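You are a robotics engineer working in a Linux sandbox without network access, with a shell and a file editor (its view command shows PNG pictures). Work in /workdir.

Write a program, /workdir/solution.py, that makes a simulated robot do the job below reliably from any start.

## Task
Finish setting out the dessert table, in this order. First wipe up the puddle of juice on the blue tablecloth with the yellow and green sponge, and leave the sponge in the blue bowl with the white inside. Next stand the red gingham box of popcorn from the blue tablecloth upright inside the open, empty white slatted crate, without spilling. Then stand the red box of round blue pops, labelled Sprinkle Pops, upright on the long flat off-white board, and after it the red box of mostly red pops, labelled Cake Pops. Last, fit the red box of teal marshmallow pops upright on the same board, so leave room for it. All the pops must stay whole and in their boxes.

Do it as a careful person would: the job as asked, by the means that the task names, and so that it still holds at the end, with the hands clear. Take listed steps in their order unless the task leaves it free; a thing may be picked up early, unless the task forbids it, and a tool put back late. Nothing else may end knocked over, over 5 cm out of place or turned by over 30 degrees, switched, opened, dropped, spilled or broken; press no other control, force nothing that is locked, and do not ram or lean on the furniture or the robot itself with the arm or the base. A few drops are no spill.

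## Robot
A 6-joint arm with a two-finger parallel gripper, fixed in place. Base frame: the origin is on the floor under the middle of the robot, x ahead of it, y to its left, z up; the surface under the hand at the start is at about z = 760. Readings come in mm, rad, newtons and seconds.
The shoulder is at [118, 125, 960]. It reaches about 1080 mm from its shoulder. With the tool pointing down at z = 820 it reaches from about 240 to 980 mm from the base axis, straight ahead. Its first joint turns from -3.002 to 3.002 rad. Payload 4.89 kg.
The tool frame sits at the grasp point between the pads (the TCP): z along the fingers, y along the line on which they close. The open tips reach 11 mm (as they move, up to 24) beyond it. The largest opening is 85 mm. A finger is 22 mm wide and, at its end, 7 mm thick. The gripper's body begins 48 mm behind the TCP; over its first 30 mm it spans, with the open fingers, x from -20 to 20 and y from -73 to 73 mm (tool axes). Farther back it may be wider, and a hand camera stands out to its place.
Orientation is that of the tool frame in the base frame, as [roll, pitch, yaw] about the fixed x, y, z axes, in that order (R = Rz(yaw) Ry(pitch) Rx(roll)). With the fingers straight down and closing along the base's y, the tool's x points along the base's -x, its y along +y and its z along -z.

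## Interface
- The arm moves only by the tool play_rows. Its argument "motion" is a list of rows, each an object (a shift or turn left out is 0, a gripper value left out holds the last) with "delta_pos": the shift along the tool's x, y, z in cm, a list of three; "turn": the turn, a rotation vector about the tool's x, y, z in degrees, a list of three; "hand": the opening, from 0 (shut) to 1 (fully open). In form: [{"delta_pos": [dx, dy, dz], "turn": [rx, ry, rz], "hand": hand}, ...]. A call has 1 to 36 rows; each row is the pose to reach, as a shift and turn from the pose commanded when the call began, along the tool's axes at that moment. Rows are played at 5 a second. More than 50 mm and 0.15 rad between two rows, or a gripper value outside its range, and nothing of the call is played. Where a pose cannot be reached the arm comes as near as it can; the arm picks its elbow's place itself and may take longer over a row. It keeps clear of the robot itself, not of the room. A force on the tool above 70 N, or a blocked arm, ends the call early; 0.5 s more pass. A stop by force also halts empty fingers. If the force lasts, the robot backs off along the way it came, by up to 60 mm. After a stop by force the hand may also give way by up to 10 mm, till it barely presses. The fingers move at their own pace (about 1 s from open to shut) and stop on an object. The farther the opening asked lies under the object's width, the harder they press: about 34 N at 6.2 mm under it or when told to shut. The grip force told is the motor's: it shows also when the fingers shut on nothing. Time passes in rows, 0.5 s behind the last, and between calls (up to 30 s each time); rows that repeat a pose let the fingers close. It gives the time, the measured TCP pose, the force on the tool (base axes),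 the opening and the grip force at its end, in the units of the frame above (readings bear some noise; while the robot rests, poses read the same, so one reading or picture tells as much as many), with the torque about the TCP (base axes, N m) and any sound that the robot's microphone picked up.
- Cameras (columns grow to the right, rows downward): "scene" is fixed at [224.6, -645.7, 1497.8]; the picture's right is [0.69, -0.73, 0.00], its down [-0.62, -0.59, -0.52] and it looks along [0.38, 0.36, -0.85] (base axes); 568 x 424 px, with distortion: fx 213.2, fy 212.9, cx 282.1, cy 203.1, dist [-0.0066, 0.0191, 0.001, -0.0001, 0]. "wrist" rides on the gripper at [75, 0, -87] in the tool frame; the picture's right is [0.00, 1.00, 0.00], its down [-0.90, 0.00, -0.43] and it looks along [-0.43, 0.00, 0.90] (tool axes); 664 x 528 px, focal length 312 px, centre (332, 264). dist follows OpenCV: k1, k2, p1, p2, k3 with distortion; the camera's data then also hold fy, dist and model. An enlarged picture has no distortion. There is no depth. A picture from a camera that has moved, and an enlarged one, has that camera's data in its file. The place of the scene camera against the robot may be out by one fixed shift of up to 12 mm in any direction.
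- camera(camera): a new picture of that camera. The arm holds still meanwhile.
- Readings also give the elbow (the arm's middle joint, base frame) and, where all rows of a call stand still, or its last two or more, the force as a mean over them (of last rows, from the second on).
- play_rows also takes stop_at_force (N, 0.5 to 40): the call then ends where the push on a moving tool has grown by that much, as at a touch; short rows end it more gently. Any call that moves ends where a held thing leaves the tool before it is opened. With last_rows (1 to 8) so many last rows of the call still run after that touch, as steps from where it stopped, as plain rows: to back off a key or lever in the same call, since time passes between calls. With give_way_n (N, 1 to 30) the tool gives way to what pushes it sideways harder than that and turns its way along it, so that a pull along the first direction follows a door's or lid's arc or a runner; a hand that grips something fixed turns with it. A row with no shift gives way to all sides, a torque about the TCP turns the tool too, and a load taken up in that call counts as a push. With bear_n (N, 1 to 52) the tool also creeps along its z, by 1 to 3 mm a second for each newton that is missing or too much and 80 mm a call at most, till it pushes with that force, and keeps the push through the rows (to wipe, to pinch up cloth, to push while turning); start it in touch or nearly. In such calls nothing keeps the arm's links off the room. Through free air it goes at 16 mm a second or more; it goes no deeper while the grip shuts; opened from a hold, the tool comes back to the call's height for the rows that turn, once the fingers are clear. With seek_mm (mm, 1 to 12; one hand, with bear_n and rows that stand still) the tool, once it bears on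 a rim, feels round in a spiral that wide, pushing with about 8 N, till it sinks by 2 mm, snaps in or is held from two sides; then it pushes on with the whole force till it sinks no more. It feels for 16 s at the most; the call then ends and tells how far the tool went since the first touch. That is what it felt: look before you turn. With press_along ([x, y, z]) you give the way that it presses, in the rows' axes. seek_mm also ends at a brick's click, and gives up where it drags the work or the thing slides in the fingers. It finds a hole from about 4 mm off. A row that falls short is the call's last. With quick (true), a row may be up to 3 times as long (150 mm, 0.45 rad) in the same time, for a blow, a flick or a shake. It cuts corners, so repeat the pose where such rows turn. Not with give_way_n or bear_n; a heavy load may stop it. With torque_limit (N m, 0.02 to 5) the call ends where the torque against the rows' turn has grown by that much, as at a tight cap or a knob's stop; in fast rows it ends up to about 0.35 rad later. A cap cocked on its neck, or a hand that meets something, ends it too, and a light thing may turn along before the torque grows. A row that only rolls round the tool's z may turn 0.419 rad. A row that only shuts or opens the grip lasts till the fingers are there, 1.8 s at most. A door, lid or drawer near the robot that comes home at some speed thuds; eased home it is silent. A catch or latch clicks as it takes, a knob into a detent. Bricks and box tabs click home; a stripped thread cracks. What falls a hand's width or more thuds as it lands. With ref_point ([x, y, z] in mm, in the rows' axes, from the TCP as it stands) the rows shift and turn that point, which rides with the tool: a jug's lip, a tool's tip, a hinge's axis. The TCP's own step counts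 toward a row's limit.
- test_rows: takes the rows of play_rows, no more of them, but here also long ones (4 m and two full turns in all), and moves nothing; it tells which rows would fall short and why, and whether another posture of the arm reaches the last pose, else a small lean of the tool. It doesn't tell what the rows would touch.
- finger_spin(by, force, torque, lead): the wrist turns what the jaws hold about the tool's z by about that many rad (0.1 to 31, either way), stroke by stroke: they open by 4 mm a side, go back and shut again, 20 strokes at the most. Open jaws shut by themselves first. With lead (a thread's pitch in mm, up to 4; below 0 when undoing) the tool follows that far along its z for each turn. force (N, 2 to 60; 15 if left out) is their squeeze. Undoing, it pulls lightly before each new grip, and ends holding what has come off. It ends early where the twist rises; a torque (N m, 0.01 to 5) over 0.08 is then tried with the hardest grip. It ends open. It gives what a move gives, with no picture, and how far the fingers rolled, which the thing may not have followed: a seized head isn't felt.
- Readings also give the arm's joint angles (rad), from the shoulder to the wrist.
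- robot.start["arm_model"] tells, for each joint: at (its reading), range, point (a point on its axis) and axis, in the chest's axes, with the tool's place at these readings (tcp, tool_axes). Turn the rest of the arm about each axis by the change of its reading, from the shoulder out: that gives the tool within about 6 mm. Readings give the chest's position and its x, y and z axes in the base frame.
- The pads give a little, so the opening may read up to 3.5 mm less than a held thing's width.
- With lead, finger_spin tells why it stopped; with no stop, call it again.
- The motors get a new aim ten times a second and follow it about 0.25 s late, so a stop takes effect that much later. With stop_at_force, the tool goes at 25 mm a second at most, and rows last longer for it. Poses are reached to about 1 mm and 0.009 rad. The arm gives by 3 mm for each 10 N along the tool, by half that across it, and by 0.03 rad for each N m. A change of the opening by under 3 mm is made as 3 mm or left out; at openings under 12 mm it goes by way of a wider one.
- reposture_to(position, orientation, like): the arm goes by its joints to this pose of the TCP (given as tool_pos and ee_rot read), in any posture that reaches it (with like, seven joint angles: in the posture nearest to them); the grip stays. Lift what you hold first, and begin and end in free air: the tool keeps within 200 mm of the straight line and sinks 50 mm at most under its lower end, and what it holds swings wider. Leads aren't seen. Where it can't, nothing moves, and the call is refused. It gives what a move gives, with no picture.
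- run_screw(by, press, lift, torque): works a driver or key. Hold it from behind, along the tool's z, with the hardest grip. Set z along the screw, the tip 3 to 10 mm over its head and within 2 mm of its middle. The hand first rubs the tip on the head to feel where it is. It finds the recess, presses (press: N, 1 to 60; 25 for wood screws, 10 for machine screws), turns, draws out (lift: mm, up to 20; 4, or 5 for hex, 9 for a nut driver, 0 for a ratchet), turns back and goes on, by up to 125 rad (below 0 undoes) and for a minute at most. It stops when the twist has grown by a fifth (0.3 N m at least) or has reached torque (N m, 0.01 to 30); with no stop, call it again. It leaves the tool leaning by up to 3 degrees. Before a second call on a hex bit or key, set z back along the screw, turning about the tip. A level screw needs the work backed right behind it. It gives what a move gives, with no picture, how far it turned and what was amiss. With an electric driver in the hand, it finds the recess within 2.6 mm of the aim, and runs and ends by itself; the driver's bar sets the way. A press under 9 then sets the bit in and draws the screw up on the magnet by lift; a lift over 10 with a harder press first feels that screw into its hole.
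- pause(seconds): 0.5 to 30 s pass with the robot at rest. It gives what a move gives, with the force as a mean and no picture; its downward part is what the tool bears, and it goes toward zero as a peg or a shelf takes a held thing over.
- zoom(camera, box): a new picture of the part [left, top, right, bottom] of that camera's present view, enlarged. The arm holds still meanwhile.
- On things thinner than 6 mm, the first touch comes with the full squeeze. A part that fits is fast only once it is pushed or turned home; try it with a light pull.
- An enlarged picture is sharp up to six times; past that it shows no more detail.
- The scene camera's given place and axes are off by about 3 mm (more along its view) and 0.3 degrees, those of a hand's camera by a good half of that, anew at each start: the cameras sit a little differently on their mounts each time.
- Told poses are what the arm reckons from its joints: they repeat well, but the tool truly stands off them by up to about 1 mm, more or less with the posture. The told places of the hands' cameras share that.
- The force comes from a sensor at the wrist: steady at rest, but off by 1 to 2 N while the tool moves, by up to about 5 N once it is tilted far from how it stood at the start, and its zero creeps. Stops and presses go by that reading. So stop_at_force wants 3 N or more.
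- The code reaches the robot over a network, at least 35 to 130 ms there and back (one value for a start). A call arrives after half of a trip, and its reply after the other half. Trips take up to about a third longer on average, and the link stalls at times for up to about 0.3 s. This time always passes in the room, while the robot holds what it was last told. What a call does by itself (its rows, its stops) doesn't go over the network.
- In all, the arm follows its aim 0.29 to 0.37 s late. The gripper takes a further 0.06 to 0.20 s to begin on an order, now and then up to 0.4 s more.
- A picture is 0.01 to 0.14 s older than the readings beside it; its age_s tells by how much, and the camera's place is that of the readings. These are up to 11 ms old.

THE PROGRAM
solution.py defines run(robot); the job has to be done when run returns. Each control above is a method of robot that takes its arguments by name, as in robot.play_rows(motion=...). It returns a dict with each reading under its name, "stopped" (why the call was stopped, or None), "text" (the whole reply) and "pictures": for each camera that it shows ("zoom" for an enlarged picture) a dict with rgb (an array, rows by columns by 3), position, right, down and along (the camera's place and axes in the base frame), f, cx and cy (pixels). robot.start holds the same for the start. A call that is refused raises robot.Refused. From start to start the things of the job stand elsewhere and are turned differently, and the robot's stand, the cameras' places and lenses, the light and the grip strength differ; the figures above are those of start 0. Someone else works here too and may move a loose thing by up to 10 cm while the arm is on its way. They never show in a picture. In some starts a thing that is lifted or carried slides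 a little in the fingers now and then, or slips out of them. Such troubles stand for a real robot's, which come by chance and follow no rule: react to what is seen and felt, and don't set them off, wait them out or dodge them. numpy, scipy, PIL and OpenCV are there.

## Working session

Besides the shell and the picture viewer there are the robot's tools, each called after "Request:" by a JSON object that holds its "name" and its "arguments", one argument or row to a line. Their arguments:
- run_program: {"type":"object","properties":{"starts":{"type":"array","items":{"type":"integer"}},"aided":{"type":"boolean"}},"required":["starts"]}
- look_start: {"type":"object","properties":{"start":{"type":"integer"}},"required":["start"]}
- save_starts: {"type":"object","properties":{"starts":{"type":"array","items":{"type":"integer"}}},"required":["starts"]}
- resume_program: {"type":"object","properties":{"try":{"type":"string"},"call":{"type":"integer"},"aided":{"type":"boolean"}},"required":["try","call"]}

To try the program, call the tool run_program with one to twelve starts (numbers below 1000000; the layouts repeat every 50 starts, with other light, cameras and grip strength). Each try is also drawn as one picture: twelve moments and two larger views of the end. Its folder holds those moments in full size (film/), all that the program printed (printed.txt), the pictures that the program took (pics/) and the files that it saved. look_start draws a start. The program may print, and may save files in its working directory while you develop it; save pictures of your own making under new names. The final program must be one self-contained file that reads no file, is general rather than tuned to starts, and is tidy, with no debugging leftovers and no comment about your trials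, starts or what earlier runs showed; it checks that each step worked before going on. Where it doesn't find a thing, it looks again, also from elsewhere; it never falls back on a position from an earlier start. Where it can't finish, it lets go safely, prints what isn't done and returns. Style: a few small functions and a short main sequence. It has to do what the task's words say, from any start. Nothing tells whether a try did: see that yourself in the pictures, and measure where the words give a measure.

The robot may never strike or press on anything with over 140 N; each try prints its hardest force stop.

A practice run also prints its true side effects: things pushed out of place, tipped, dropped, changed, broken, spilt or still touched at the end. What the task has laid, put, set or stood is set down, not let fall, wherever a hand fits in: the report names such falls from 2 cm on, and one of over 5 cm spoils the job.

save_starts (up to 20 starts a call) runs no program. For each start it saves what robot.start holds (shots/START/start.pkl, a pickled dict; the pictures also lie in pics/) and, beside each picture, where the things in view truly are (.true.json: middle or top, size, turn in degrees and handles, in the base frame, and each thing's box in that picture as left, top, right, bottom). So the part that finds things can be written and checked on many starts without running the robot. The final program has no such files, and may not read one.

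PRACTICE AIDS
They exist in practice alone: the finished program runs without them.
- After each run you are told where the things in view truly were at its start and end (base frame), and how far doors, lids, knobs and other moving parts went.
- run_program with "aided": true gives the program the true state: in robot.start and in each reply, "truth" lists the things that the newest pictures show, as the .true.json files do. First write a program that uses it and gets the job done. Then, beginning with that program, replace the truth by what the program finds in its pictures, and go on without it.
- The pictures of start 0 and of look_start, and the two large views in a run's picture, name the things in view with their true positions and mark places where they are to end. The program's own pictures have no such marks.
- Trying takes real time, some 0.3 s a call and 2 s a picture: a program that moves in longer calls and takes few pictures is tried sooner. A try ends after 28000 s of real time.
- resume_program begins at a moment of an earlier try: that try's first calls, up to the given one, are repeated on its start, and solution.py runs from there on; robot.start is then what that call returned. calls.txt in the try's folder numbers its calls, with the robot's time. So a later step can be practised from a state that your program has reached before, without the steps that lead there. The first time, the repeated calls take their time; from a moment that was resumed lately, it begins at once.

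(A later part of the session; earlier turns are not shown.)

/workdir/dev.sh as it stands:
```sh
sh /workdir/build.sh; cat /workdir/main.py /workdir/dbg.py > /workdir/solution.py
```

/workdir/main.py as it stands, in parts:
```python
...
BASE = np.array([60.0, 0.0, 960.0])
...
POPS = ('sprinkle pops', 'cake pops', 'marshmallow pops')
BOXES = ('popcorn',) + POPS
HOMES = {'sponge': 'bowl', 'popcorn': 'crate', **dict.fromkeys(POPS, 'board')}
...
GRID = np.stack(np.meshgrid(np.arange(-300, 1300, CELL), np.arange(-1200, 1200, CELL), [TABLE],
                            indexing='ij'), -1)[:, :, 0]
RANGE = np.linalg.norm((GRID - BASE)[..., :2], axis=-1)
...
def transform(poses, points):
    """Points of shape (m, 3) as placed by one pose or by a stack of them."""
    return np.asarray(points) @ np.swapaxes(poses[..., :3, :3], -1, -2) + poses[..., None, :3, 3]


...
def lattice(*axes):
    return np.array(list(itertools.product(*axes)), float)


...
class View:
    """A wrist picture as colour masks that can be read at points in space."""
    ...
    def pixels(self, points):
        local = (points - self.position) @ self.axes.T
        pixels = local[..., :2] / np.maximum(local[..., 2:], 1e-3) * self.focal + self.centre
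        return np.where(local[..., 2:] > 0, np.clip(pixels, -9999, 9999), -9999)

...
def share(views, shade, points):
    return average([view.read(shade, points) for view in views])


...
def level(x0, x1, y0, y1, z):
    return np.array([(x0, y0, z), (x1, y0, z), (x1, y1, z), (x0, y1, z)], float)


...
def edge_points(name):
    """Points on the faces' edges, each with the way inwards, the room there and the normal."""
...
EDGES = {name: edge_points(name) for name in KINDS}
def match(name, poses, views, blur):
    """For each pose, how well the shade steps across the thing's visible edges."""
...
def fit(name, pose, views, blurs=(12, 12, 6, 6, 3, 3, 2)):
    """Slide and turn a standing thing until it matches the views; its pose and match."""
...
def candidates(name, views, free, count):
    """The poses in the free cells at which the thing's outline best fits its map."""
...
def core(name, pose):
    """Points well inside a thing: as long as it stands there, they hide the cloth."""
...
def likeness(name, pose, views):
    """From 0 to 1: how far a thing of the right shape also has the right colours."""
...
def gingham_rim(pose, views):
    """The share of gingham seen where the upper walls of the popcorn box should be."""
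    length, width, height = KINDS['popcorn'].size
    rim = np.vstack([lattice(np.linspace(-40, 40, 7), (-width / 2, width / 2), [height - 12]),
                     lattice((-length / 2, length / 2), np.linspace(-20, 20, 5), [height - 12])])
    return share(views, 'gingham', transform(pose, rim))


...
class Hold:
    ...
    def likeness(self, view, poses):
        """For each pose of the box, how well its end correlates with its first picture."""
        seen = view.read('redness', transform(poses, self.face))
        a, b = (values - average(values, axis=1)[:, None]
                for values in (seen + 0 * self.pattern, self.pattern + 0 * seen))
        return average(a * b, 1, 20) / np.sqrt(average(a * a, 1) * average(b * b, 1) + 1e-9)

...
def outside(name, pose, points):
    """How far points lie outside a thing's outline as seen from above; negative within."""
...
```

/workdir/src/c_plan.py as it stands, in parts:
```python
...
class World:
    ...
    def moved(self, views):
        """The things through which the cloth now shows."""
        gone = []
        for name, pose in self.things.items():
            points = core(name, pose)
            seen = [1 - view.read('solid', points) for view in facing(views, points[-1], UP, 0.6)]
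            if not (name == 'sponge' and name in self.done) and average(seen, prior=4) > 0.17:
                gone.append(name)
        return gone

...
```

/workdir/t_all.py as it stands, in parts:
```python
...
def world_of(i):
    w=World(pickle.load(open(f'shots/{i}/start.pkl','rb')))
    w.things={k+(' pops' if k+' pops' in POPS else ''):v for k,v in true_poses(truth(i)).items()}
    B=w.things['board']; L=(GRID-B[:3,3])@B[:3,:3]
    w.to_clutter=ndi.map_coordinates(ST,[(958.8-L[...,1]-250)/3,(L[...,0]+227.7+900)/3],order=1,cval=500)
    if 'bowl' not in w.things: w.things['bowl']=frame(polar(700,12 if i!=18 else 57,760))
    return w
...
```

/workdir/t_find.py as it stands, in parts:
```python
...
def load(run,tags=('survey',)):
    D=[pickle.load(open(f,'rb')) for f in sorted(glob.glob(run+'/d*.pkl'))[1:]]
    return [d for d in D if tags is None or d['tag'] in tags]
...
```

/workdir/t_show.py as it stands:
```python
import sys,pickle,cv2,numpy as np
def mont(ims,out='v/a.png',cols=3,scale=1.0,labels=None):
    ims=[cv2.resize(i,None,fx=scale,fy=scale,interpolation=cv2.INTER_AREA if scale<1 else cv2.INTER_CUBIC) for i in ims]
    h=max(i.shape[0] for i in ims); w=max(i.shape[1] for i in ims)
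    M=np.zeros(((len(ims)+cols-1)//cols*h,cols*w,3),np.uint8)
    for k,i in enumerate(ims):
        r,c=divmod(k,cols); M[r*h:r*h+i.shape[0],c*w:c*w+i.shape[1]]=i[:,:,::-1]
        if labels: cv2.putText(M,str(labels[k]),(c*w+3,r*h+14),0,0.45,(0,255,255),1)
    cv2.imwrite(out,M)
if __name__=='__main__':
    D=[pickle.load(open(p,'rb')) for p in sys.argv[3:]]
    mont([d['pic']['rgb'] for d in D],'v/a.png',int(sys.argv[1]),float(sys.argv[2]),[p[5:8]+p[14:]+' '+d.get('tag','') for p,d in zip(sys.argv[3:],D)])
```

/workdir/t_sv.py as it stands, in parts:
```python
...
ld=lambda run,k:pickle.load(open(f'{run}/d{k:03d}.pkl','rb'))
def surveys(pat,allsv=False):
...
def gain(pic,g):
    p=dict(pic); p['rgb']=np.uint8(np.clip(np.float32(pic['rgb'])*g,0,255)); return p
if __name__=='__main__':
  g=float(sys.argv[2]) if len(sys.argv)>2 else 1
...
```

```bash
cd /workdir; python t_mv.py 'runs/018_start*'; sed -i 's/facing(views, points\[-1\], UP, 0.6)/facing(views, points[-1], UP, 0.25)/' src/c_plan.py; sed -i 's/UP,0.6)/UP,0.25)/' dbg.py; sh dev.sh; python -c "import solution"
```

```text
018_start100 {}
018_start104 {0.35: '49cra0.10', 0.2: '49cra0.10', 0: '49cra0.10'}
```

Request:
{"name": "run_program", "arguments": {
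  "starts": [104,311,322,333,344,356]
}}

```text
start 104: the program ran to its end; ended at 428 s after 191 calls; force stops 0; side effects: none; picture: runs/020_start104/film.png
truly, at the start (base frame, mm): sponge middle [415.0, -238.0, 776.0]; spare bowl top [721.0, 28.0, 768.0], turned -135.0 degrees; gingham popcorn box middle [290.0, -342.0, 842.0], turned -123.0 degrees; sprinkle pop box middle [651.0, -438.0, 816.0], turned -135.0 degrees; long white board middle [874.0, -553.0, 764.0], turned -135.0 degrees; cake pop box middle [743.0, -276.0, 816.0], turned -135.0 degrees; marshmallow pop box middle [439.0, -438.0, 816.0], turned -135.0 degrees; marshmallow pop middle [460.0, -397.0, 859.0], turned -136.0 degrees; marshmallow pop middle [443.0, -414.0, 864.0], turned -135.0 degrees; marshmallow pop middle [472.0, -427.0, 862.0], turned -134.0 degrees; marshmallow pop middle [455.0, -444.0, 866.0], turned -135.0 degrees; marshmallow pop middle [426.0, -430.0, 865.0], turned -135.0 degrees; marshmallow pop middle [439.0, -460.0, 868.0], turned -135.0 degrees; blue sprinkle cake pop middle [621.0, -448.0, 864.0], turned -134.0 degrees; marshmallow pop middle [411.0, -446.0, 859.0], turned -134.0 degrees; chocolate cake pop middle [644.0, -425.0, 860.0], turned -135.0 degrees
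truly, at the end (base frame, mm): sponge middle [722.0, 25.0, 784.0]; spare bowl top [721.0, 28.0, 768.0], turned -135.0 degrees; gingham popcorn box middle [532.0, -898.0, 848.0], turned -67.0 degrees; right popcorn crate top [612.0, -868.0, 766.0], turned -157.0 degrees; sprinkle pop box middle [791.0, -636.0, 825.0], turned 136.0 degrees; long white board middle [874.0, -553.0, 764.0], turned -135.0 degrees; cake pop box middle [957.0, -467.0, 825.0], turned 135.0 degrees; marshmallow pop box middle [877.0, -555.0, 825.0], turned 135.0 degrees; blue sprinkle cake pop middle [762.0, -640.0, 882.0], turned 135.0 degrees; blue sprinkle cake pop middle [781.0, -606.0, 873.0], turned 139.0 degrees; blue sprinkle cake pop middle [785.0, -662.0, 883.0], turned 136.0 degrees; marshmallow pop middle [841.0, -540.0, 874.0], turned 135.0 degrees; blue sprinkle cake pop middle [807.0, -683.0, 884.0], turned 136.0 degrees; chocolate cake pop middle [804.0, -629.0, 869.0], turned 136.0 degrees; marshmallow pop middle [856.0, -556.0, 877.0], turned 136.0 degrees; marshmallow pop middle [852.0, -511.0, 873.0], turned 136.0 degrees
truly, parts that move: right medium pinwheel vanes turns from 0 (shut) to 360 (open) degrees: 0 at the start, 0 to 0 on the way, 0 at the end
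The dessert table is set out.

start 311: the program ran to its end; ended at 482 s after 216 calls; force stops 0; side effects: none; picture: runs/020_start311/film.png
truly, at the start (base frame, mm): sponge middle [267.0, -280.0, 776.0]; spare bowl top [711.0, 140.0, 768.0], turned 128.0 degrees; gingham popcorn box middle [228.0, -518.0, 842.0], turned 175.0 degrees; sprinkle pop box middle [615.0, -403.0, 816.0], turned -135.0 degrees; long white board middle [839.0, -517.0, 764.0], turned -135.0 degrees; cake pop box middle [707.0, -240.0, 816.0], turned -135.0 degrees; marshmallow pop box middle [403.0, -403.0, 816.0], turned -135.0 degrees; marshmallow pop middle [388.0, -440.0, 865.0], turned -136.0 degrees; marshmallow pop middle [404.0, -425.0, 868.0], turned -135.0 degrees; marshmallow pop middle [359.0, -428.0, 864.0], turned -134.0 degrees; marshmallow pop middle [420.0, -408.0, 866.0], turned -135.0 degrees; marshmallow pop middle [391.0, -395.0, 865.0], turned -135.0 degrees; marshmallow pop middle [376.0, -411.0, 859.0], turned -134.0 degrees; marshmallow pop middle [407.0, -378.0, 864.0], turned -135.0 degrees; marshmallow pop middle [436.0, -392.0, 862.0], turned -134.0 degrees; marshmallow pop middle [425.0, -362.0, 859.0], turned -136.0 degrees
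truly, at the end (base frame, mm): sponge middle [710.0, 140.0, 784.0]; spare bowl top [711.0, 140.0, 768.0], turned 128.0 degrees; gingham popcorn box middle [493.0, -864.0, 848.0], turned -66.0 degrees; right popcorn crate top [577.0, -832.0, 766.0], turned -157.0 degrees; sprinkle pop box middle [759.0, -600.0, 825.0], turned 135.0 degrees; long white board middle [839.0, -517.0, 764.0], turned -135.0 degrees; cake pop box middle [925.0, -434.0, 825.0], turned 134.0 degrees; marshmallow pop box middle [843.0, -518.0, 825.0], turned 135.0 degrees; blue sprinkle cake pop middle [730.0, -604.0, 882.0], turned 139.0 degrees; blue sprinkle cake pop middle [752.0, -626.0, 883.0], turned 138.0 degrees; blue sprinkle cake pop middle [749.0, -570.0, 873.0], turned 126.0 degrees; blue sprinkle cake pop middle [774.0, -648.0, 884.0], turned 143.0 degrees; chocolate cake pop middle [772.0, -593.0, 869.0], turned 136.0 degrees; marshmallow pop middle [806.0, -502.0, 874.0], turned 134.0 degrees; marshmallow pop middle [821.0, -519.0, 877.0], turned 136.0 degrees; marshmallow pop middle [838.0, -535.0, 874.0], turned 135.0 degrees
truly, parts that move: right medium pinwheel vanes turns from 0 (shut) to 360 (open) degrees: 0 at the start, 0 to 0 on the way, 0 at the end
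Looking again: the sprinkle pops slid in the fingers.
The dessert table is set out.

start 322: the program ran to its end; ended at 379 s after 168 calls; force stops 0; side effects: none; picture: runs/020_start322/film.png
truly, at the start (base frame, mm): sponge middle [361.0, -267.0, 776.0]; gingham popcorn box middle [76.0, -551.0, 842.0], turned 138.0 degrees; sprinkle pop box middle [651.0, -438.0, 816.0], turned -135.0 degrees; long white board middle [874.0, -553.0, 764.0], turned -135.0 degrees; cake pop box middle [743.0, -276.0, 816.0], turned -135.0 degrees; marshmallow pop box middle [439.0, -438.0, 816.0], turned -135.0 degrees; marshmallow pop middle [426.0, -430.0, 865.0], turned -135.0 degrees; marshmallow pop middle [443.0, -414.0, 864.0], turned -135.0 degrees; marshmallow pop middle [394.0, -463.0, 864.0], turned -134.0 degrees; marshmallow pop middle [411.0, -446.0, 859.0], turned -134.0 degrees; marshmallow pop middle [439.0, -460.0, 868.0], turned -135.0 degrees; marshmallow pop middle [455.0, -444.0, 866.0], turned -135.0 degrees; marshmallow pop middle [460.0, -397.0, 859.0], turned -136.0 degrees; marshmallow pop middle [423.0, -475.0, 865.0], turned -136.0 degrees; marshmallow pop middle [472.0, -427.0, 862.0], turned -134.0 degrees; blue sprinkle cake pop middle [621.0, -448.0, 864.0], turned -134.0 degrees
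truly, at the end (base frame, mm): sponge middle [717.0, 30.0, 784.0]; gingham popcorn box middle [528.0, -902.0, 848.0], turned -66.0 degrees; right popcorn crate top [612.0, -868.0, 766.0], turned -157.0 degrees; sprinkle pop box middle [789.0, -638.0, 825.0], turned 135.0 degrees; long white board middle [874.0, -553.0, 764.0], turned -135.0 degrees; cake pop box middle [957.0, -471.0, 825.0], turned 136.0 degrees; marshmallow pop box middle [872.0, -552.0, 825.0], turned 136.0 degrees; blue sprinkle cake pop middle [761.0, -642.0, 882.0], turned 134.0 degrees; blue sprinkle cake pop middle [780.0, -608.0, 873.0], turned 138.0 degrees; blue sprinkle cake pop middle [783.0, -664.0, 883.0], turned 135.0 degrees; marshmallow pop middle [835.0, -538.0, 874.0], turned 136.0 degrees; blue sprinkle cake pop middle [805.0, -686.0, 884.0], turned 136.0 degrees; chocolate cake pop middle [803.0, -632.0, 869.0], turned 134.0 degrees; marshmallow pop middle [850.0, -554.0, 877.0], turned 137.0 degrees; marshmallow pop middle [846.0, -508.0, 873.0], turned 138.0 degrees; marshmallow pop middle [867.0, -569.0, 874.0], turned 137.0 degrees
truly, parts that move: right medium pinwheel vanes turns from 0 (shut) to 360 (open) degrees: 0 at the start, 0 to 0 on the way, 0 at the end
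The dessert table is set out.

start 333: the program ran to its end; ended at 662 s after 272 calls; force stops 0; side effects: none; picture: runs/020_start333/film.png
truly, at the start (base frame, mm): sponge middle [265.0, -325.0, 776.0]; spare bowl top [686.0, 64.0, 768.0], turned -135.0 degrees; gingham popcorn box middle [138.0, -523.0, 842.0], turned -49.0 degrees; sprinkle pop box middle [615.0, -403.0, 816.0], turned -135.0 degrees; long white board middle [839.0, -517.0, 764.0], turned -135.0 degrees; cake pop box middle [707.0, -240.0, 816.0], turned -135.0 degrees; marshmallow pop box middle [403.0, -403.0, 816.0], turned -135.0 degrees; marshmallow pop middle [359.0, -428.0, 864.0], turned -134.0 degrees; marshmallow pop middle [388.0, -440.0, 865.0], turned -136.0 degrees; marshmallow pop middle [404.0, -425.0, 868.0], turned -135.0 degrees; marshmallow pop middle [376.0, -411.0, 859.0], turned -134.0 degrees; marshmallow pop middle [391.0, -395.0, 865.0], turned -135.0 degrees; marshmallow pop middle [420.0, -408.0, 866.0], turned -135.0 degrees; marshmallow pop middle [407.0, -378.0, 864.0], turned -135.0 degrees; marshmallow pop middle [436.0, -392.0, 862.0], turned -134.0 degrees; marshmallow pop middle [425.0, -362.0, 859.0], turned -136.0 degrees
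truly, at the end (base frame, mm): sponge middle [688.0, 60.0, 784.0]; spare bowl top [686.0, 64.0, 768.0], turned -135.0 degrees; gingham popcorn box middle [490.0, -865.0, 848.0], turned 113.0 degrees; right popcorn crate top [577.0, -832.0, 766.0], turned -157.0 degrees; sprinkle pop box middle [760.0, -600.0, 825.0], turned 136.0 degrees; long white board middle [839.0, -517.0, 764.0], turned -135.0 degrees; cake pop box middle [923.0, -430.0, 825.0], turned 136.0 degrees; marshmallow pop box middle [840.0, -514.0, 825.0], turned 136.0 degrees; blue sprinkle cake pop middle [732.0, -604.0, 882.0], turned 136.0 degrees; blue sprinkle cake pop middle [755.0, -626.0, 883.0], turned 137.0 degrees; blue sprinkle cake pop middle [750.0, -570.0, 873.0], turned 145.0 degrees; blue sprinkle cake pop middle [777.0, -648.0, 884.0], turned 137.0 degrees; chocolate cake pop middle [774.0, -594.0, 869.0], turned 136.0 degrees; marshmallow pop middle [803.0, -500.0, 874.0], turned 136.0 degrees; marshmallow pop middle [819.0, -516.0, 877.0], turned 137.0 degrees; marshmallow pop middle [835.0, -531.0, 874.0], turned 137.0 degrees
truly, parts that move: right medium pinwheel vanes turns from 0 (shut) to 360 (open) degrees: 0 at the start, 0 to 0 on the way, 0 at the end
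Looking again: not found: board.
The dessert table is set out.

start 344: the program ran to its end; ended at 416 s after 200 calls; force stops 0; side effects: none; picture: runs/020_start344/film.png
truly, at the start (base frame, mm): sponge middle [296.0, -244.0, 776.0]; spare bowl top [859.0, 278.0, 768.0], turned 40.0 degrees; gingham popcorn box middle [282.0, -469.0, 842.0], turned 109.0 degrees; sprinkle pop box middle [686.0, -332.0, 816.0], turned -135.0 degrees; long white board middle [909.0, -447.0, 764.0], turned -135.0 degrees; cake pop box middle [778.0, -170.0, 816.0], turned -135.0 degrees; marshmallow pop box middle [474.0, -332.0, 816.0], turned -135.0 degrees; marshmallow pop middle [495.0, -291.0, 859.0], turned -136.0 degrees; marshmallow pop middle [478.0, -308.0, 864.0], turned -135.0 degrees; marshmallow pop middle [507.0, -321.0, 862.0], turned -134.0 degrees; marshmallow pop middle [491.0, -338.0, 866.0], turned -135.0 degrees; marshmallow pop middle [462.0, -324.0, 865.0], turned -135.0 degrees; marshmallow pop middle [475.0, -354.0, 868.0], turned -135.0 degrees; blue sprinkle cake pop middle [656.0, -342.0, 864.0], turned -134.0 degrees; chocolate cake pop middle [679.0, -319.0, 860.0], turned -135.0 degrees; marshmallow pop middle [447.0, -340.0, 859.0], turned -134.0 degrees
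truly, at the end (base frame, mm): gingham popcorn box middle [567.0, -797.0, 848.0], turned 113.0 degrees; right popcorn crate top [647.0, -762.0, 766.0], turned -157.0 degrees; sprinkle pop box middle [828.0, -535.0, 825.0], turned 134.0 degrees; long white board middle [909.0, -447.0, 764.0], turned -135.0 degrees; cake pop box middle [995.0, -368.0, 825.0], turned 134.0 degrees; marshmallow pop box middle [911.0, -450.0, 825.0], turned 135.0 degrees; blue sprinkle cake pop middle [799.0, -538.0, 882.0], turned 133.0 degrees; blue sprinkle cake pop middle [821.0, -561.0, 883.0], turned 134.0 degrees; blue sprinkle cake pop middle [819.0, -504.0, 873.0], turned 135.0 degrees; blue sprinkle cake pop middle [841.0, -583.0, 884.0], turned 135.0 degrees; chocolate cake pop middle [841.0, -529.0, 869.0], turned 134.0 degrees; marshmallow pop middle [874.0, -435.0, 874.0], turned 136.0 degrees; marshmallow pop middle [889.0, -451.0, 877.0], turned 145.0 degrees; marshmallow pop middle [906.0, -467.0, 874.0], turned 137.0 degrees; marshmallow pop middle [886.0, -406.0, 873.0], turned 132.0 degrees; wrapped sailboat biscuit middle [666.0, -574.0, 831.0], turned -168.0 degrees
truly, parts that move: right medium pinwheel vanes turns from 0 (shut) to 360 (open) degrees: 0 at the start, 0 to 0 on the way, 0 at the end; right large pinwheel vanes turns from 0 (shut) to 360 (open) degrees: -0 at the start, -0 to -0 on the way, -0 at the end
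Looking again: the marshmallow pops slid in the fingers.
The dessert table is set out.

start 356: the program ran to its end; ended at 1901 s after 683 calls; force stops 0; side effects: sponge was laid on the spill, not wiped over it; picture: runs/020_start356/film.png
truly, at the start (base frame, mm): sponge middle [407.0, -337.0, 776.0]; spare bowl top [686.0, -7.0, 768.0], turned -135.0 degrees; gingham popcorn box middle [286.0, -472.0, 842.0], turned -139.0 degrees; sprinkle pop box middle [615.0, -474.0, 816.0], turned -135.0 degrees; long white board middle [839.0, -588.0, 764.0], turned -135.0 degrees; cake pop box middle [707.0, -311.0, 816.0], turned -135.0 degrees; marshmallow pop box middle [403.0, -474.0, 816.0], turned -135.0 degrees; marshmallow pop middle [359.0, -498.0, 864.0], turned -134.0 degrees; marshmallow pop middle [376.0, -481.0, 859.0], turned -134.0 degrees; marshmallow pop middle [388.0, -511.0, 865.0], turned -136.0 degrees; marshmallow pop middle [391.0, -465.0, 865.0], turned -135.0 degrees; marshmallow pop middle [404.0, -495.0, 868.0], turned -135.0 degrees; marshmallow pop middle [407.0, -449.0, 864.0], turned -135.0 degrees; marshmallow pop middle [420.0, -479.0, 866.0], turned -135.0 degrees; marshmallow pop middle [425.0, -433.0, 859.0], turned -136.0 degrees
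truly, at the end (base frame, mm): sponge middle [407.0, -337.0, 776.0]; gingham popcorn box middle [286.0, -472.0, 842.0], turned -139.0 degrees; right popcorn crate top [577.0, -903.0, 766.0], turned -157.0 degrees; sprinkle pop box middle [615.0, -474.0, 816.0], turned -135.0 degrees; long white board middle [839.0, -588.0, 764.0], turned -135.0 degrees; cake pop box middle [707.0, -311.0, 816.0], turned -135.0 degrees; marshmallow pop box middle [403.0, -474.0, 816.0], turned -135.0 degrees; marshmallow pop middle [388.0, -511.0, 865.0], turned -136.0 degrees; marshmallow pop middle [404.0, -495.0, 868.0], turned -135.0 degrees; marshmallow pop middle [359.0, -498.0, 864.0], turned -134.0 degrees; marshmallow pop middle [420.0, -479.0, 866.0], turned -135.0 degrees; marshmallow pop middle [376.0, -481.0, 859.0], turned -134.0 degrees; marshmallow pop middle [391.0, -465.0, 865.0], turned -135.0 degrees; marshmallow pop middle [436.0, -462.0, 862.0], turned -134.0 degrees; marshmallow pop middle [407.0, -449.0, 864.0], turned -135.0 degrees; wrapped whale biscuit middle [368.0, -770.0, 831.0], turned -164.0 degrees
Looking again: not found: board.
Looking again: not found: board.
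Looking again: not found: board.
Looking again: not found: board.
Looking again: not found: board.
Looking again: not found: board.
Looking again: not found: board.
Looking again: not found: board.
Looking again: not found: board.
Looking again: not found: board, marshmallow pops.
Looking again: not found: board.
Looking again: not found: board.
Not done: juice, sponge, popcorn, sprinkle pops, cake pops, marshmallow pops
```

```bash
cd /workdir; python - <<'EOF'
from t_sv import *
from t_show import mont
ims=[]
for run in ('runs/020_start356','runs/020_start333'):
    for k in (3,7,8):
        p=ld(run,k)['pic']; v=View(p); ims.append(p['rgb'])
    for k in (3,7,8):
        v=View(ld(run,k)['pic']); ims.append(np.uint8(np.dstack([np.nan_to_num(v.masks['solid'])]*3)*255))
mont(ims,cols=3,scale=.62)
for run in ('runs/020_start356','runs/020_start333'):
    V=[View(ld(run,k)['pic']) for k in range(1,10)]; T=world_of(int(run[-3:])%50).things
    p,q=fit('board',T['board'],V); print(q,err('board',p,T['board']),likeness('board',p,V))
    print([ (round(np.linalg.norm((c-T['board'])[:2,3]))) for c in candidates('board',V,RANGE<1150,7)])
EOF
```

```text
0.2377870208795822 [7.0, 0.3, -0.1] 0.9165946104338215
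[1, 523, 556, 387, 1047, 418, 415]
0.25870343300863663 [4.7, 2.7, -0.3] 0.9999940331555606
[2, 389, 515, 1048, 417, 263, 564]
```

View /workdir/v/a.png

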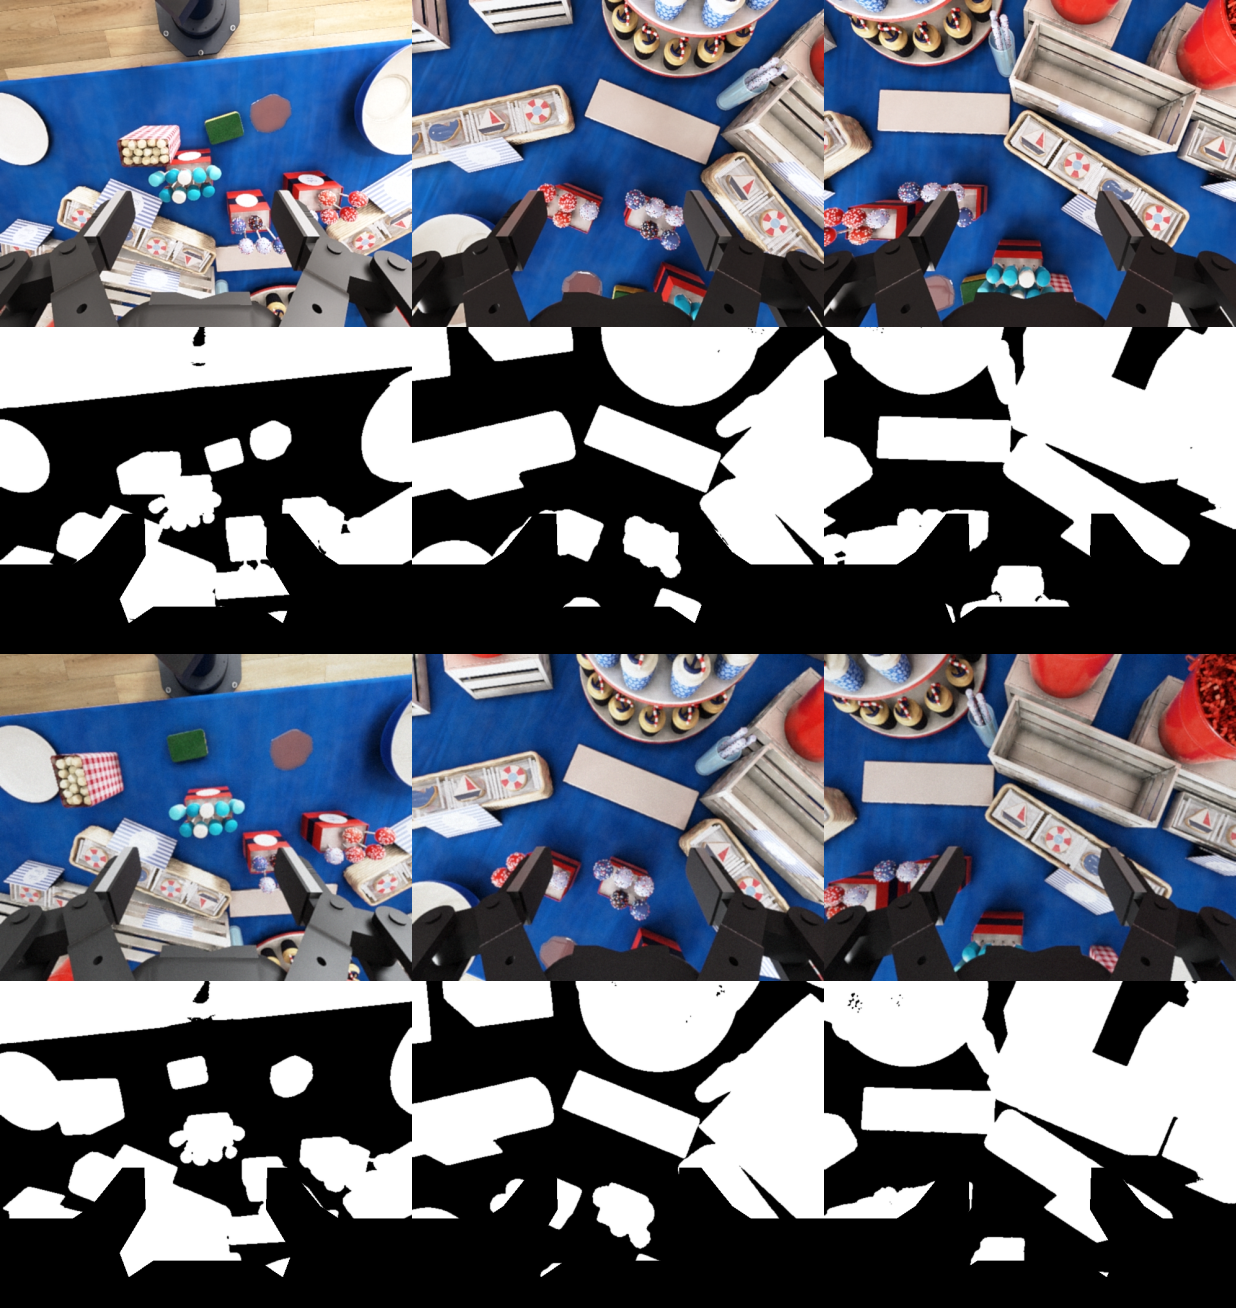

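```bash
cd /workdir; cat > t_mg.py <<'EOF'
from t_sv import *
def margins(run,ks,names,g=1):
    T=world_of(int(run.split('start')[1])%50).things
    V=[View(gain(ld(run,k)['pic'],g)) for k in ks]; out={}
    for n in names:
        free=RANGE<(900 if n in HOMES else 1150)
        if n in POPS: free&=outside('popcorn',T['popcorn'],GRID)>22
        res=[]
        for c in candidates(n,V,free,14 if n in BOXES else 7):
            p,q=fit(n,c,V); l=likeness(n,p,V)
            d=min(np.linalg.norm((p-T[m])[:2,3]) for m in (POPS if n in POPS else [n]))
            res.append((d<(25 if n!='bowl' or 'bowl' in T else 300),[match(n,p[None],V,b)[0]*l for b in (6,9,12)],d))
        tr=[r[1] for r in res if r[0]]; fa=[r[1] for r in res if not r[0]]
        if n in POPS: t=np.sort(np.array(tr+[[0,0,0]]*3),axis=0)[-3]
        else: t=np.max(tr+[[0,0,0]],axis=0)
        out[n]=(t,np.max(fa+[[0,0,0]],axis=0))
    return out
if __name__=='__main__':
    names=sys.argv[2].split(',')
    names=[n+' pops' if n+' pops' in POPS else n for n in names]
    for run,ks in surveys(sys.argv[1],False):
        if not glob.glob(run+'/d009.pkl'): continue
        o=margins(run,ks,names)
        print(run[5:].replace('start',''),' '.join('%s %s/%s'%(n[:3],','.join('%.0f'%(100*x) for x in t),','.join('%.0f'%(100*x) for x in f)) for n,(t,f) in o.items()),flush=True)
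EOF
python t_mg.py 'runs/01[35]_start*' bowl,crate,board,sponge,popcorn,cake > o1.txt & python t_mg.py 'runs/0[12][60]_start[1-9]*' bowl,crate,board,sponge,popcorn,cake 2>&1 | grep -v '^010'; wait; cat o1.txt
```

```text
016_100 bow 0,0,0/55,61,65 cra 57,62,68/41,45,50 boa 38,47,52/14,19,22 spo 71,80,85/0,0,0 pop 45,51,54/18,22,29 cak 35,45,52/20,25,30
016_103 bow 68,77,79/17,20,25 cra 69,74,78/46,47,50 boa 46,53,57/22,24,26 spo 76,86,89/0,0,0 pop 45,51,55/20,26,30 cak 39,50,57/26,32,34
016_104 bow 57,66,71/16,18,20 cra 45,48,53/30,32,37 boa 32,40,46/17,22,25 spo 79,87,90/0,0,0 pop 25,29,33/19,24,27 cak 35,43,48/22,28,31
016_106 bow 61,72,79/18,22,26 cra 71,75,81/45,49,53 boa 32,40,45/11,14,17 spo 73,83,87/0,0,0 pop 20,25,30/23,30,34 cak 30,40,49/26,32,38
016_27 bow 78,85,88/24,30,33 cra 68,71,75/43,45,50 boa 41,48,52/17,20,25 spo 60,72,78/0,0,0 pop 33,41,46/12,16,19 cak 36,46,53/25,30,33
016_68 bow 61,73,79/14,18,21 cra 64,69,72/43,47,49 boa 36,43,48/14,15,15 spo 75,84,89/0,0,0 pop 46,50,52/20,25,29 cak 38,50,58/28,35,40
020_104 bow 57,66,71/15,17,20 cra 48,52,52/28,32,33 boa 32,40,46/18,22,25 spo 79,86,89/0,0,0 pop 11,14,15/18,23,27 cak 36,42,47/22,27,31
020_311 bow 57,66,70/26,31,33 cra 66,73,78/42,45,49 boa 44,52,57/15,20,23 spo 74,82,87/0,0,0 pop 42,51,58/18,23,27 cak 39,50,56/24,28,32
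020_322 bow 63,74,81/19,23,25 cra 70,72,77/32,34,35 boa 32,40,45/14,18,22 spo 74,84,87/0,0,0 pop 53,64,70/18,22,26 cak 40,50,57/26,32,36
020_333 bow 56,71,78/24,29,30 cra 68,72,77/44,45,47 boa 26,34,41/22,24,24 spo 68,79,84/0,0,0 pop 46,56,63/16,22,27 cak 34,43,51/20,25,29
020_344 bow 0,0,0/43,51,55 cra 64,70,73/48,52,54 boa 32,39,43/14,18,20 spo 72,82,87/0,0,0 pop 24,32,39/18,25,30 cak 31,40,48/25,33,38
020_356 bow 68,77,82/30,37,39 cra 62,68,69/39,42,43 boa 22,29,33/13,17,19 spo 77,85,89/0,0,0 pop 16,21,25/21,28,32 cak 23,30,36/12,16,19
013_103 bow 69,78,81/20,23,22 cra 78,82,83/55,56,56 boa 47,53,57/21,23,24 spo 79,87,89/0,0,0 pop 48,55,60/21,27,32 cak 43,55,62/23,28,31
013_105 bow 61,68,72/25,25,24 cra 70,73,75/50,51,51 boa 42,50,54/20,25,28 spo 74,83,86/0,0,0 pop 49,56,60/20,27,31 cak 38,48,56/22,27,31
013_106 bow 63,74,81/37,42,44 cra 70,75,79/48,51,55 boa 37,45,50/12,15,19 spo 74,84,88/0,0,0 pop 21,27,31/21,28,33 cak 34,45,53/21,27,31
013_128 bow 66,73,76/30,37,39 cra 69,73,76/50,51,51 boa 42,50,55/16,20,24 spo 69,78,83/0,0,0 pop 42,48,50/21,28,34 cak 37,48,55/23,29,34
013_14 bow 57,65,69/27,32,34 cra 80,81,84/55,56,57 boa 43,50,54/18,23,26 spo 70,81,86/0,0,0 pop 23,29,35/20,26,31 cak 37,48,57/23,27,31
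013_159 bow 55,64,69/32,37,40 cra 66,70,74/48,51,52 boa 43,51,56/19,23,26 spo 72,81,85/0,0,0 pop 51,61,67/20,27,32 cak 36,47,56/22,27,31
013_49 bow 0,0,0/49,57,62 cra 71,75,79/51,52,53 boa 36,45,51/20,23,26 spo 70,80,84/0,0,0 pop 32,42,49/20,25,28 cak 38,50,57/22,27,32
013_68 bow 61,72,79/12,17,20 cra 71,77,78/47,49,50 boa 34,43,47/13,14,14 spo 75,84,89/0,0,0 pop 40,44,45/22,27,30 cak 39,51,59/26,33,37
015_105 bow 63,70,74/16,21,27 cra 67,69,69/47,49,52 boa 41,49,54/18,22,25 spo 76,83,87/0,0,0 pop 49,57,61/19,26,31 cak 38,48,54/23,29,32
```

```bash
cd /workdir; cat > t_crop.py <<'EOF'
from t_sv import *
from t_show import mont
def crop(v,img,centre,half=110,size=150):
    c=v.pixels(np.array([centre]))[0]; s=half*v.focal/max(50,(centre-v.position)@v.axes[2])
    M=np.array([[2*s/size,0,c[0]-s],[0,2*s/size,c[1]-s]]); return cv2.warpAffine(img,M,(size,size),flags=cv2.INTER_LINEAR|cv2.WARP_INVERSE_MAP)
if __name__=='__main__':
    ims=[]
    for run in sys.argv[2:]:
        run='runs/'+run.replace('_','_start'); T=world_of(int(run.split('start')[1])%50).things['popcorn']; P=[ld(run,k)['pic'] for k in range(1,10)]; V=[View(p) for p in P]; c=T[:3,3]+(0,0,80)
        ims+=[crop(v,p['rgb'],c,140) for v,p in zip(V,P)]
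        ims+=[crop(v,np.uint8(np.dstack([np.nan_to_num(v.masks[sys.argv[1]],nan=0),np.nan_to_num(v.masks[sys.argv[1]],nan=0),np.nan_to_num(v.masks[sys.argv[1]],nan=.5)])*255),c,140) for v in V]
        p,q=fit('popcorn',T,V); print(run,'%.2f'%q,err('popcorn',p,T),'rim %.2f'%gingham_rim(p,V),['%.2f'%match('popcorn',p[None],[v],6)[0] for v in V])
    mont(ims,cols=9)
EOF
python t_crop.py popcorn 020_104 016_106 020_356 013_14
```

```text
runs/020_start104 0.28 [0.3, -1.8, 1.4] rim 0.47 ['0.23', '0.14', '0.00', '0.31', '0.36', '0.00', '0.00', '0.00', '0.00']
runs/016_start106 0.20 [2.6, 0.9, 4.0] rim 0.73 ['0.12', '0.41', '0.12', '0.15', '0.06', '0.00', '0.00', '0.15', '0.11']
runs/020_start356 0.18 [-1.7, 4.7, 1.4] rim 0.65 ['0.14', '0.38', '0.10', '0.15', '0.00', '0.00', '0.00', '0.02', '0.07']
runs/013_start14 0.24 [0.0, -4.3, 0.0] rim 0.55 ['0.29', '0.19', '0.16', '0.20', '0.00', '0.00', '0.00', '0.00', '0.00']
```

View /workdir/v/a.png

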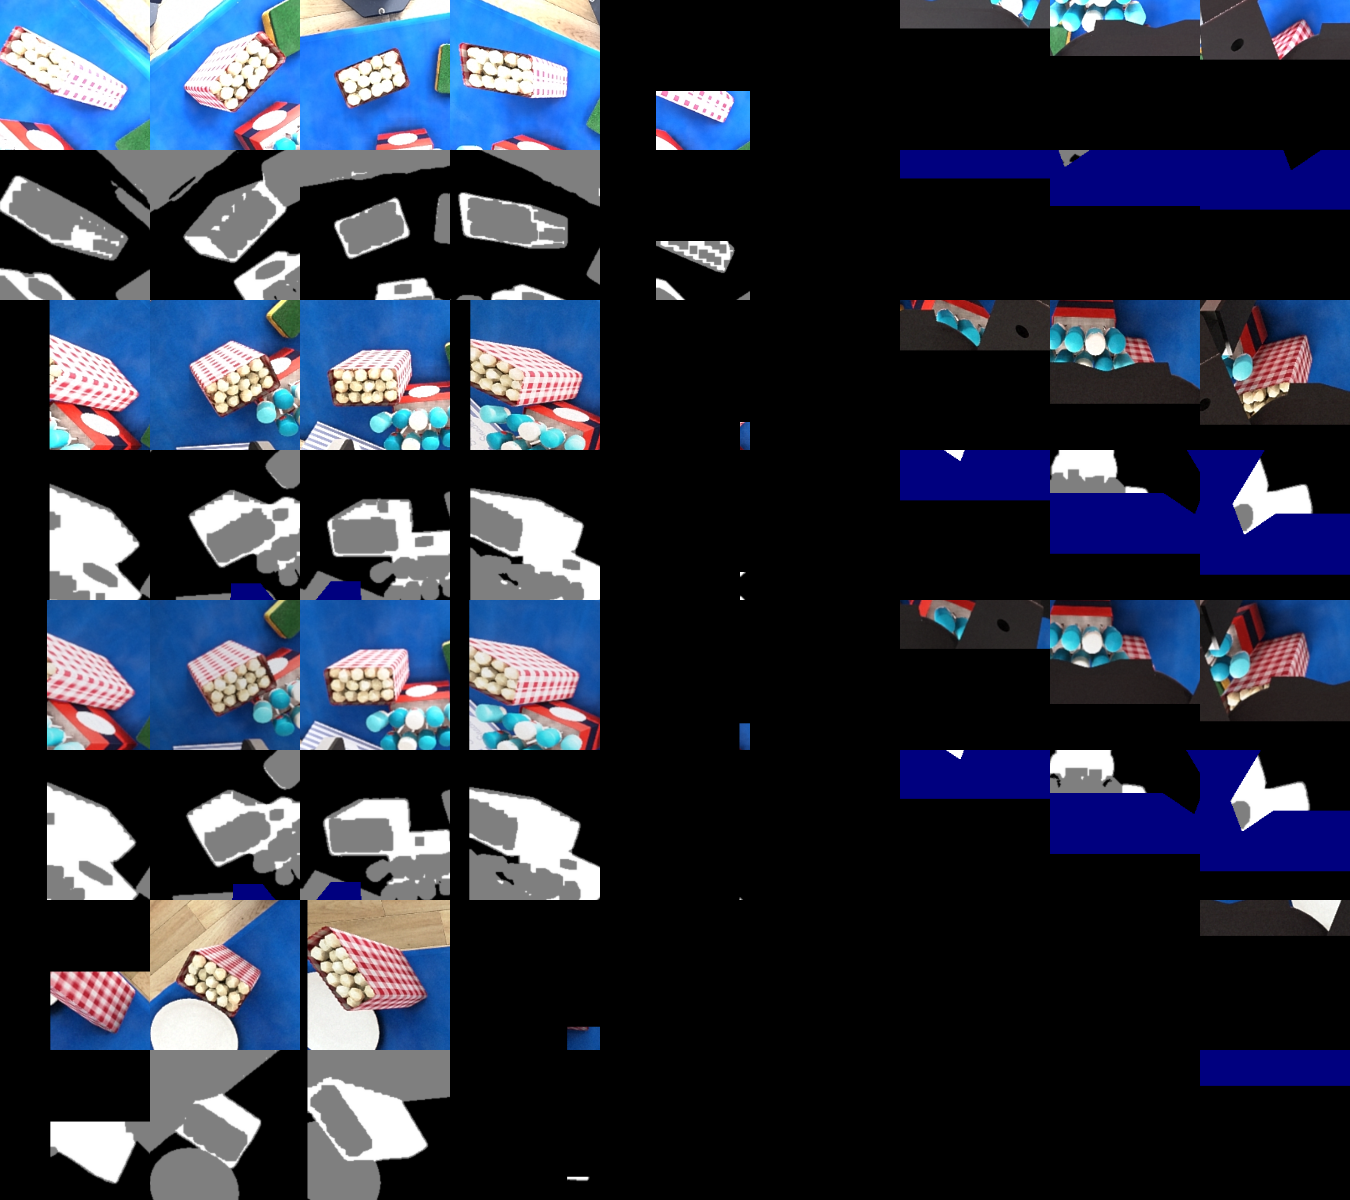

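```bash
cd /workdir; python - <<'EOF'
from t_sv import *
for run,ks in (('020_start104',(1,2,3,4)),('020_start356',(2,3)),('013_start14',(2,3)),('013_start159',(2,3)),('016_start27',(2,3))):
    run='runs/'+run; T=world_of(int(run.split('start')[1])%50).things['popcorn']
    for k in ks:
        p=ld(run,k)['pic']; v=View(p); im=cv2.GaussianBlur(np.float32(p['rgb']),(0,0),.7)+4
        def samp(P):
            px=np.int32(v.pixels(transform(T,P))); ok=(px>=0).all(1)&(px[:,0]<664)&(px[:,1]<400); return im[px[ok,1],px[ok,0]]
        top=samp(lattice(np.linspace(-40,40,17),np.linspace(-18,18,9),[158])); s='%s %d top %s'%(run[5:],k,np.int32(np.percentile(top,[20,50,80],axis=0)).tolist() if len(top) else '')
        loc=transform(np.linalg.inv(T),[v.position])[0]
        W=lattice([53*np.sign(loc[0])],np.linspace(-22,22,15),np.linspace(20,145,30)) if abs(loc[0])-53>abs(loc[1])-30 else lattice(np.linspace(-42,42,20),[30*np.sign(loc[1])],np.linspace(20,145,30))
        w=samp(W)
        if len(w): o=np.argsort(w[:,1]); s+=' wall %s'%[np.int32(w[o[int(q*len(w))]]).tolist() for q in (.05,.2,.5,.8)]
        print(s.replace(', ',','))
EOF
```

```text
020_start104 1 top [[251,245,230],[258,258,256],[258,258,258]] wall [[231,180,212],[254,242,252],[258,257,258],[258,258,258]]
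020_start104 2 top [[230,224,192],[258,257,251],[258,258,258]] wall [[242,226,237],[251,245,250],[257,256,257],[258,258,258]]
020_start104 3 top [[234,224,203],[258,258,253],[258,258,258]] wall [[65,58,88],[76,73,112],[83,92,126],[170,153,146]]
020_start104 4 top [[225,216,191],[258,258,253],[258,258,258]] wall [[230,201,221],[254,239,247],[258,256,258],[258,258,258]]
020_start356 2 top [[148,133,105],[198,185,157],[211,203,184]] wall [[201,146,157],[216,168,178],[221,195,202],[221,210,214]]
020_start356 3 top [[180,159,123],[225,203,165],[246,233,203]] wall [[232,183,183],[245,205,212],[244,228,228],[258,245,251]]
013_start14 2 top [[169,155,123],[232,217,181],[255,248,215]] wall [[189,103,112],[208,124,133],[214,156,162],[228,186,188]]
013_start14 3 top [[156,140,109],[231,222,189],[247,243,221]] wall [[173,58,71],[190,99,110],[214,147,154],[238,189,193]]
013_start159 2 top [[182,159,120],[232,211,168],[255,241,208]] wall [[236,160,165],[244,181,186],[248,207,211],[255,226,229]]
013_start159 3 top [[154,131,95],[222,199,158],[248,227,191]] wall [[211,98,107],[223,143,150],[253,194,200],[253,228,229]]
016_start27 2 top [[117,105,81],[184,175,145],[202,198,175]] wall [[154,81,92],[155,94,103],[157,124,150],[197,153,166]]
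016_start27 3 top [[138,124,95],[198,195,165],[213,213,199]] wall [[129,35,49],[153,70,84],[175,105,118],[180,133,143]]
```

```bash
cd /workdir; cat > t_pc.py <<'EOF'
from t_sv import *
import main
n='popcorn'; side=main.EDGES[n]
f0=main.faces
main.faces=lambda name:[level(-53,53,-30.5,30.5,163)]+f0(name); full=main.edge_points(n); main.faces=f0
out=[]
for run,ks in surveys(sys.argv[1],True):
    if not glob.glob(run+'/d009.pkl') or run[5:8]=='010': continue
    T=world_of(int(run.split('start')[1])%50).things
    V=[View(ld(run,k)['pic']) for k in ks]
    free=(RANGE<900)|(outside('crate',T['crate'],GRID)<0)
    for m in POPS: free&=outside(m,T[m],GRID)>22
    R=[]
    for c in candidates(n,V,free,14):
        row=[]
        for E in (side,full):
            main.EDGES[n]=E; p,q=fit(n,c,V)
            row+=[np.linalg.norm((p-T[n])[:2,3]),q,match(n,p[None],V,12)[0],gingham_rim(p,V),share(V,'pale',transform(p,lattice(np.linspace(-40,40,7),(-15,0,15),[158]))),share(V,'solid',core(n,p)),np.linalg.norm(p[:2,3]-BASE[:2])]
        R.append(row)
    out.append((run[5:]+'/%d'%ks[0],np.array(R)))
pickle.dump(out,open(sys.argv[2],'wb'))
EOF
python t_pc.py 'runs/01[358]_start*' pc1.pkl & python t_pc.py 'runs/0[12][60]_start[1-9]*' pc2.pkl; wait; python - <<'EOF'
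import pickle,numpy as np
np.set_printoptions(precision=2,suppress=True,linewidth=200)
D=pickle.load(open('pc1.pkl','rb'))+pickle.load(open('pc2.pkl','rb'))
for name,R in D:
    s=name.replace('start','')
    for o in (0,7):
        X=R[:,o:o+7]; t=X[:,0]<20; sc=X[:,2]*np.minimum(1,X[:,3]/.5)
        a=X[t][np.argmax(sc[t])] if t.any() else np.zeros(7); b=X[~t][np.argmax(sc[~t])]
        s+=' || T '+' '.join('%.0f'%(100*x) for x in a[1:6])+' F d%.0f '%b[0]+' '.join('%.0f'%(100*x) for x in b[1:6])
    print(s)
EOF
```

```text
013_103/1 || T 48 60 64 97 100 F d586 6 8 7 94 100 || T 40 47 63 99 100 F d563 7 9 7 91 100
013_105/1 || T 49 60 60 98 100 F d705 6 10 13 99 99 || T 42 49 59 98 100 F d512 8 11 13 87 100
013_106/1 || T 21 31 67 92 100 F d494 10 13 5 99 100 || T 18 25 71 91 100 F d497 8 10 9 94 100
013_128/1 || T 47 56 45 97 100 F d883 8 10 4 96 95 || T 39 45 55 100 100 F d506 3 5 5 97 100
013_14/1 || T 23 35 54 93 100 F d25 22 33 33 98 100 || T 23 33 57 98 100 F d22 15 21 34 91 99
013_159/1 || T 51 67 59 93 100 F d824 8 11 8 96 96 || T 43 54 65 95 100 F d448 8 11 8 92 87
013_49/1 || T 34 50 48 100 100 F d930 8 11 5 96 98 || T 32 44 50 100 100 F d445 3 5 5 97 99
013_68/1 || T 63 70 32 92 100 F d391 3 5 7 94 96 || T 42 45 33 100 100 F d390 4 5 3 93 94
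015_105/1 || T 49 61 68 98 100 F d458 7 9 9 93 96 || T 44 50 64 97 100 F d699 5 7 13 98 100
018_100/1 || T 53 64 41 95 100 F d517 8 10 7 84 97 || T 39 43 33 93 100 F d506 4 6 9 94 99
018_104/1 || T 28 37 43 99 100 F d412 6 8 4 100 100 || T 37 42 44 100 100 F d412 5 8 5 100 100
018_104/10 || T 31 44 35 98 100 F d396 6 9 5 100 100 || T 38 45 54 100 100 F d429 5 8 7 99 100
018_104/19 || T 32 42 45 100 100 F d471 8 11 3 98 98 || T 37 44 52 100 100 F d419 4 7 4 100 100
016_100/1 || T 54 65 42 95 100 F d517 8 10 6 87 97 || T 38 42 33 91 100 F d519 5 7 6 86 97
016_103/1 || T 45 55 64 97 100 F d28 10 14 31 91 100 || T 41 47 62 99 100 F d28 10 11 33 92 100
016_104/1 || T 28 37 44 99 100 F d669 2 4 32 70 100 || T 37 42 47 100 100 F d672 3 3 39 63 94
016_104/10 || T 32 41 37 99 100 F d326 10 13 5 82 90 || T 38 44 50 100 100 F d443 6 7 5 99 100
016_104/19 || T 34 46 45 100 100 F d408 5 6 5 100 100 || T 41 47 46 100 100 F d408 5 8 6 100 100
016_106/1 || T 20 30 72 89 100 F d260 6 8 23 90 97 || T 18 24 73 90 100 F d261 7 8 22 89 97
016_27/1 || T 33 46 65 98 100 F d845 8 10 8 71 94 || T 29 41 67 99 100 F d844 6 9 12 71 95
016_68/1 || T 62 69 37 95 100 F d29 35 41 17 87 98 || T 42 44 34 99 100 F d31 26 30 18 87 98
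020_104/1 || T 27 36 21 97 98 F d669 3 4 30 70 100 || T 37 42 49 100 100 F d654 2 3 27 84 96
020_104/10 || T 32 45 53 100 100 F d396 6 10 6 100 100 || T 39 44 57 100 100 F d345 5 5 6 100 100
020_311/1 || T 42 58 59 96 100 F d815 6 8 7 97 98 || T 37 48 63 97 100 F d336 4 7 4 93 99
020_322/1 || T 53 70 55 95 100 F d305 4 5 19 97 99 || T 40 52 54 95 100 F d297 4 6 16 97 97
020_333/1 || T 46 63 59 97 100 F d392 8 10 7 93 96 || T 38 50 62 98 100 F d401 4 7 8 97 99
020_333/10 || T 45 62 57 98 100 F d897 6 9 4 99 100 || T 41 52 57 100 100 F d900 6 9 3 100 100
020_333/19 || T 40 58 52 100 100 F d359 4 6 13 98 98 || T 40 53 55 100 100 F d369 3 5 11 98 100
020_344/1 || T 24 39 62 86 100 F d213 5 6 10 77 95 || T 19 32 60 91 100 F d216 5 8 10 81 94
020_356/1 || T 16 25 60 98 100 F d492 8 12 6 97 100 || T 17 24 66 99 100 F d492 8 11 6 97 100
020_356/10 || T 20 29 59 92 100 F d342 8 10 11 94 100 || T 18 26 61 94 100 F d321 5 7 12 91 98
020_356/19 || T 18 28 57 96 100 F d240 5 8 16 88 91 || T 15 22 51 88 99 F d248 7 8 14 100 97
```

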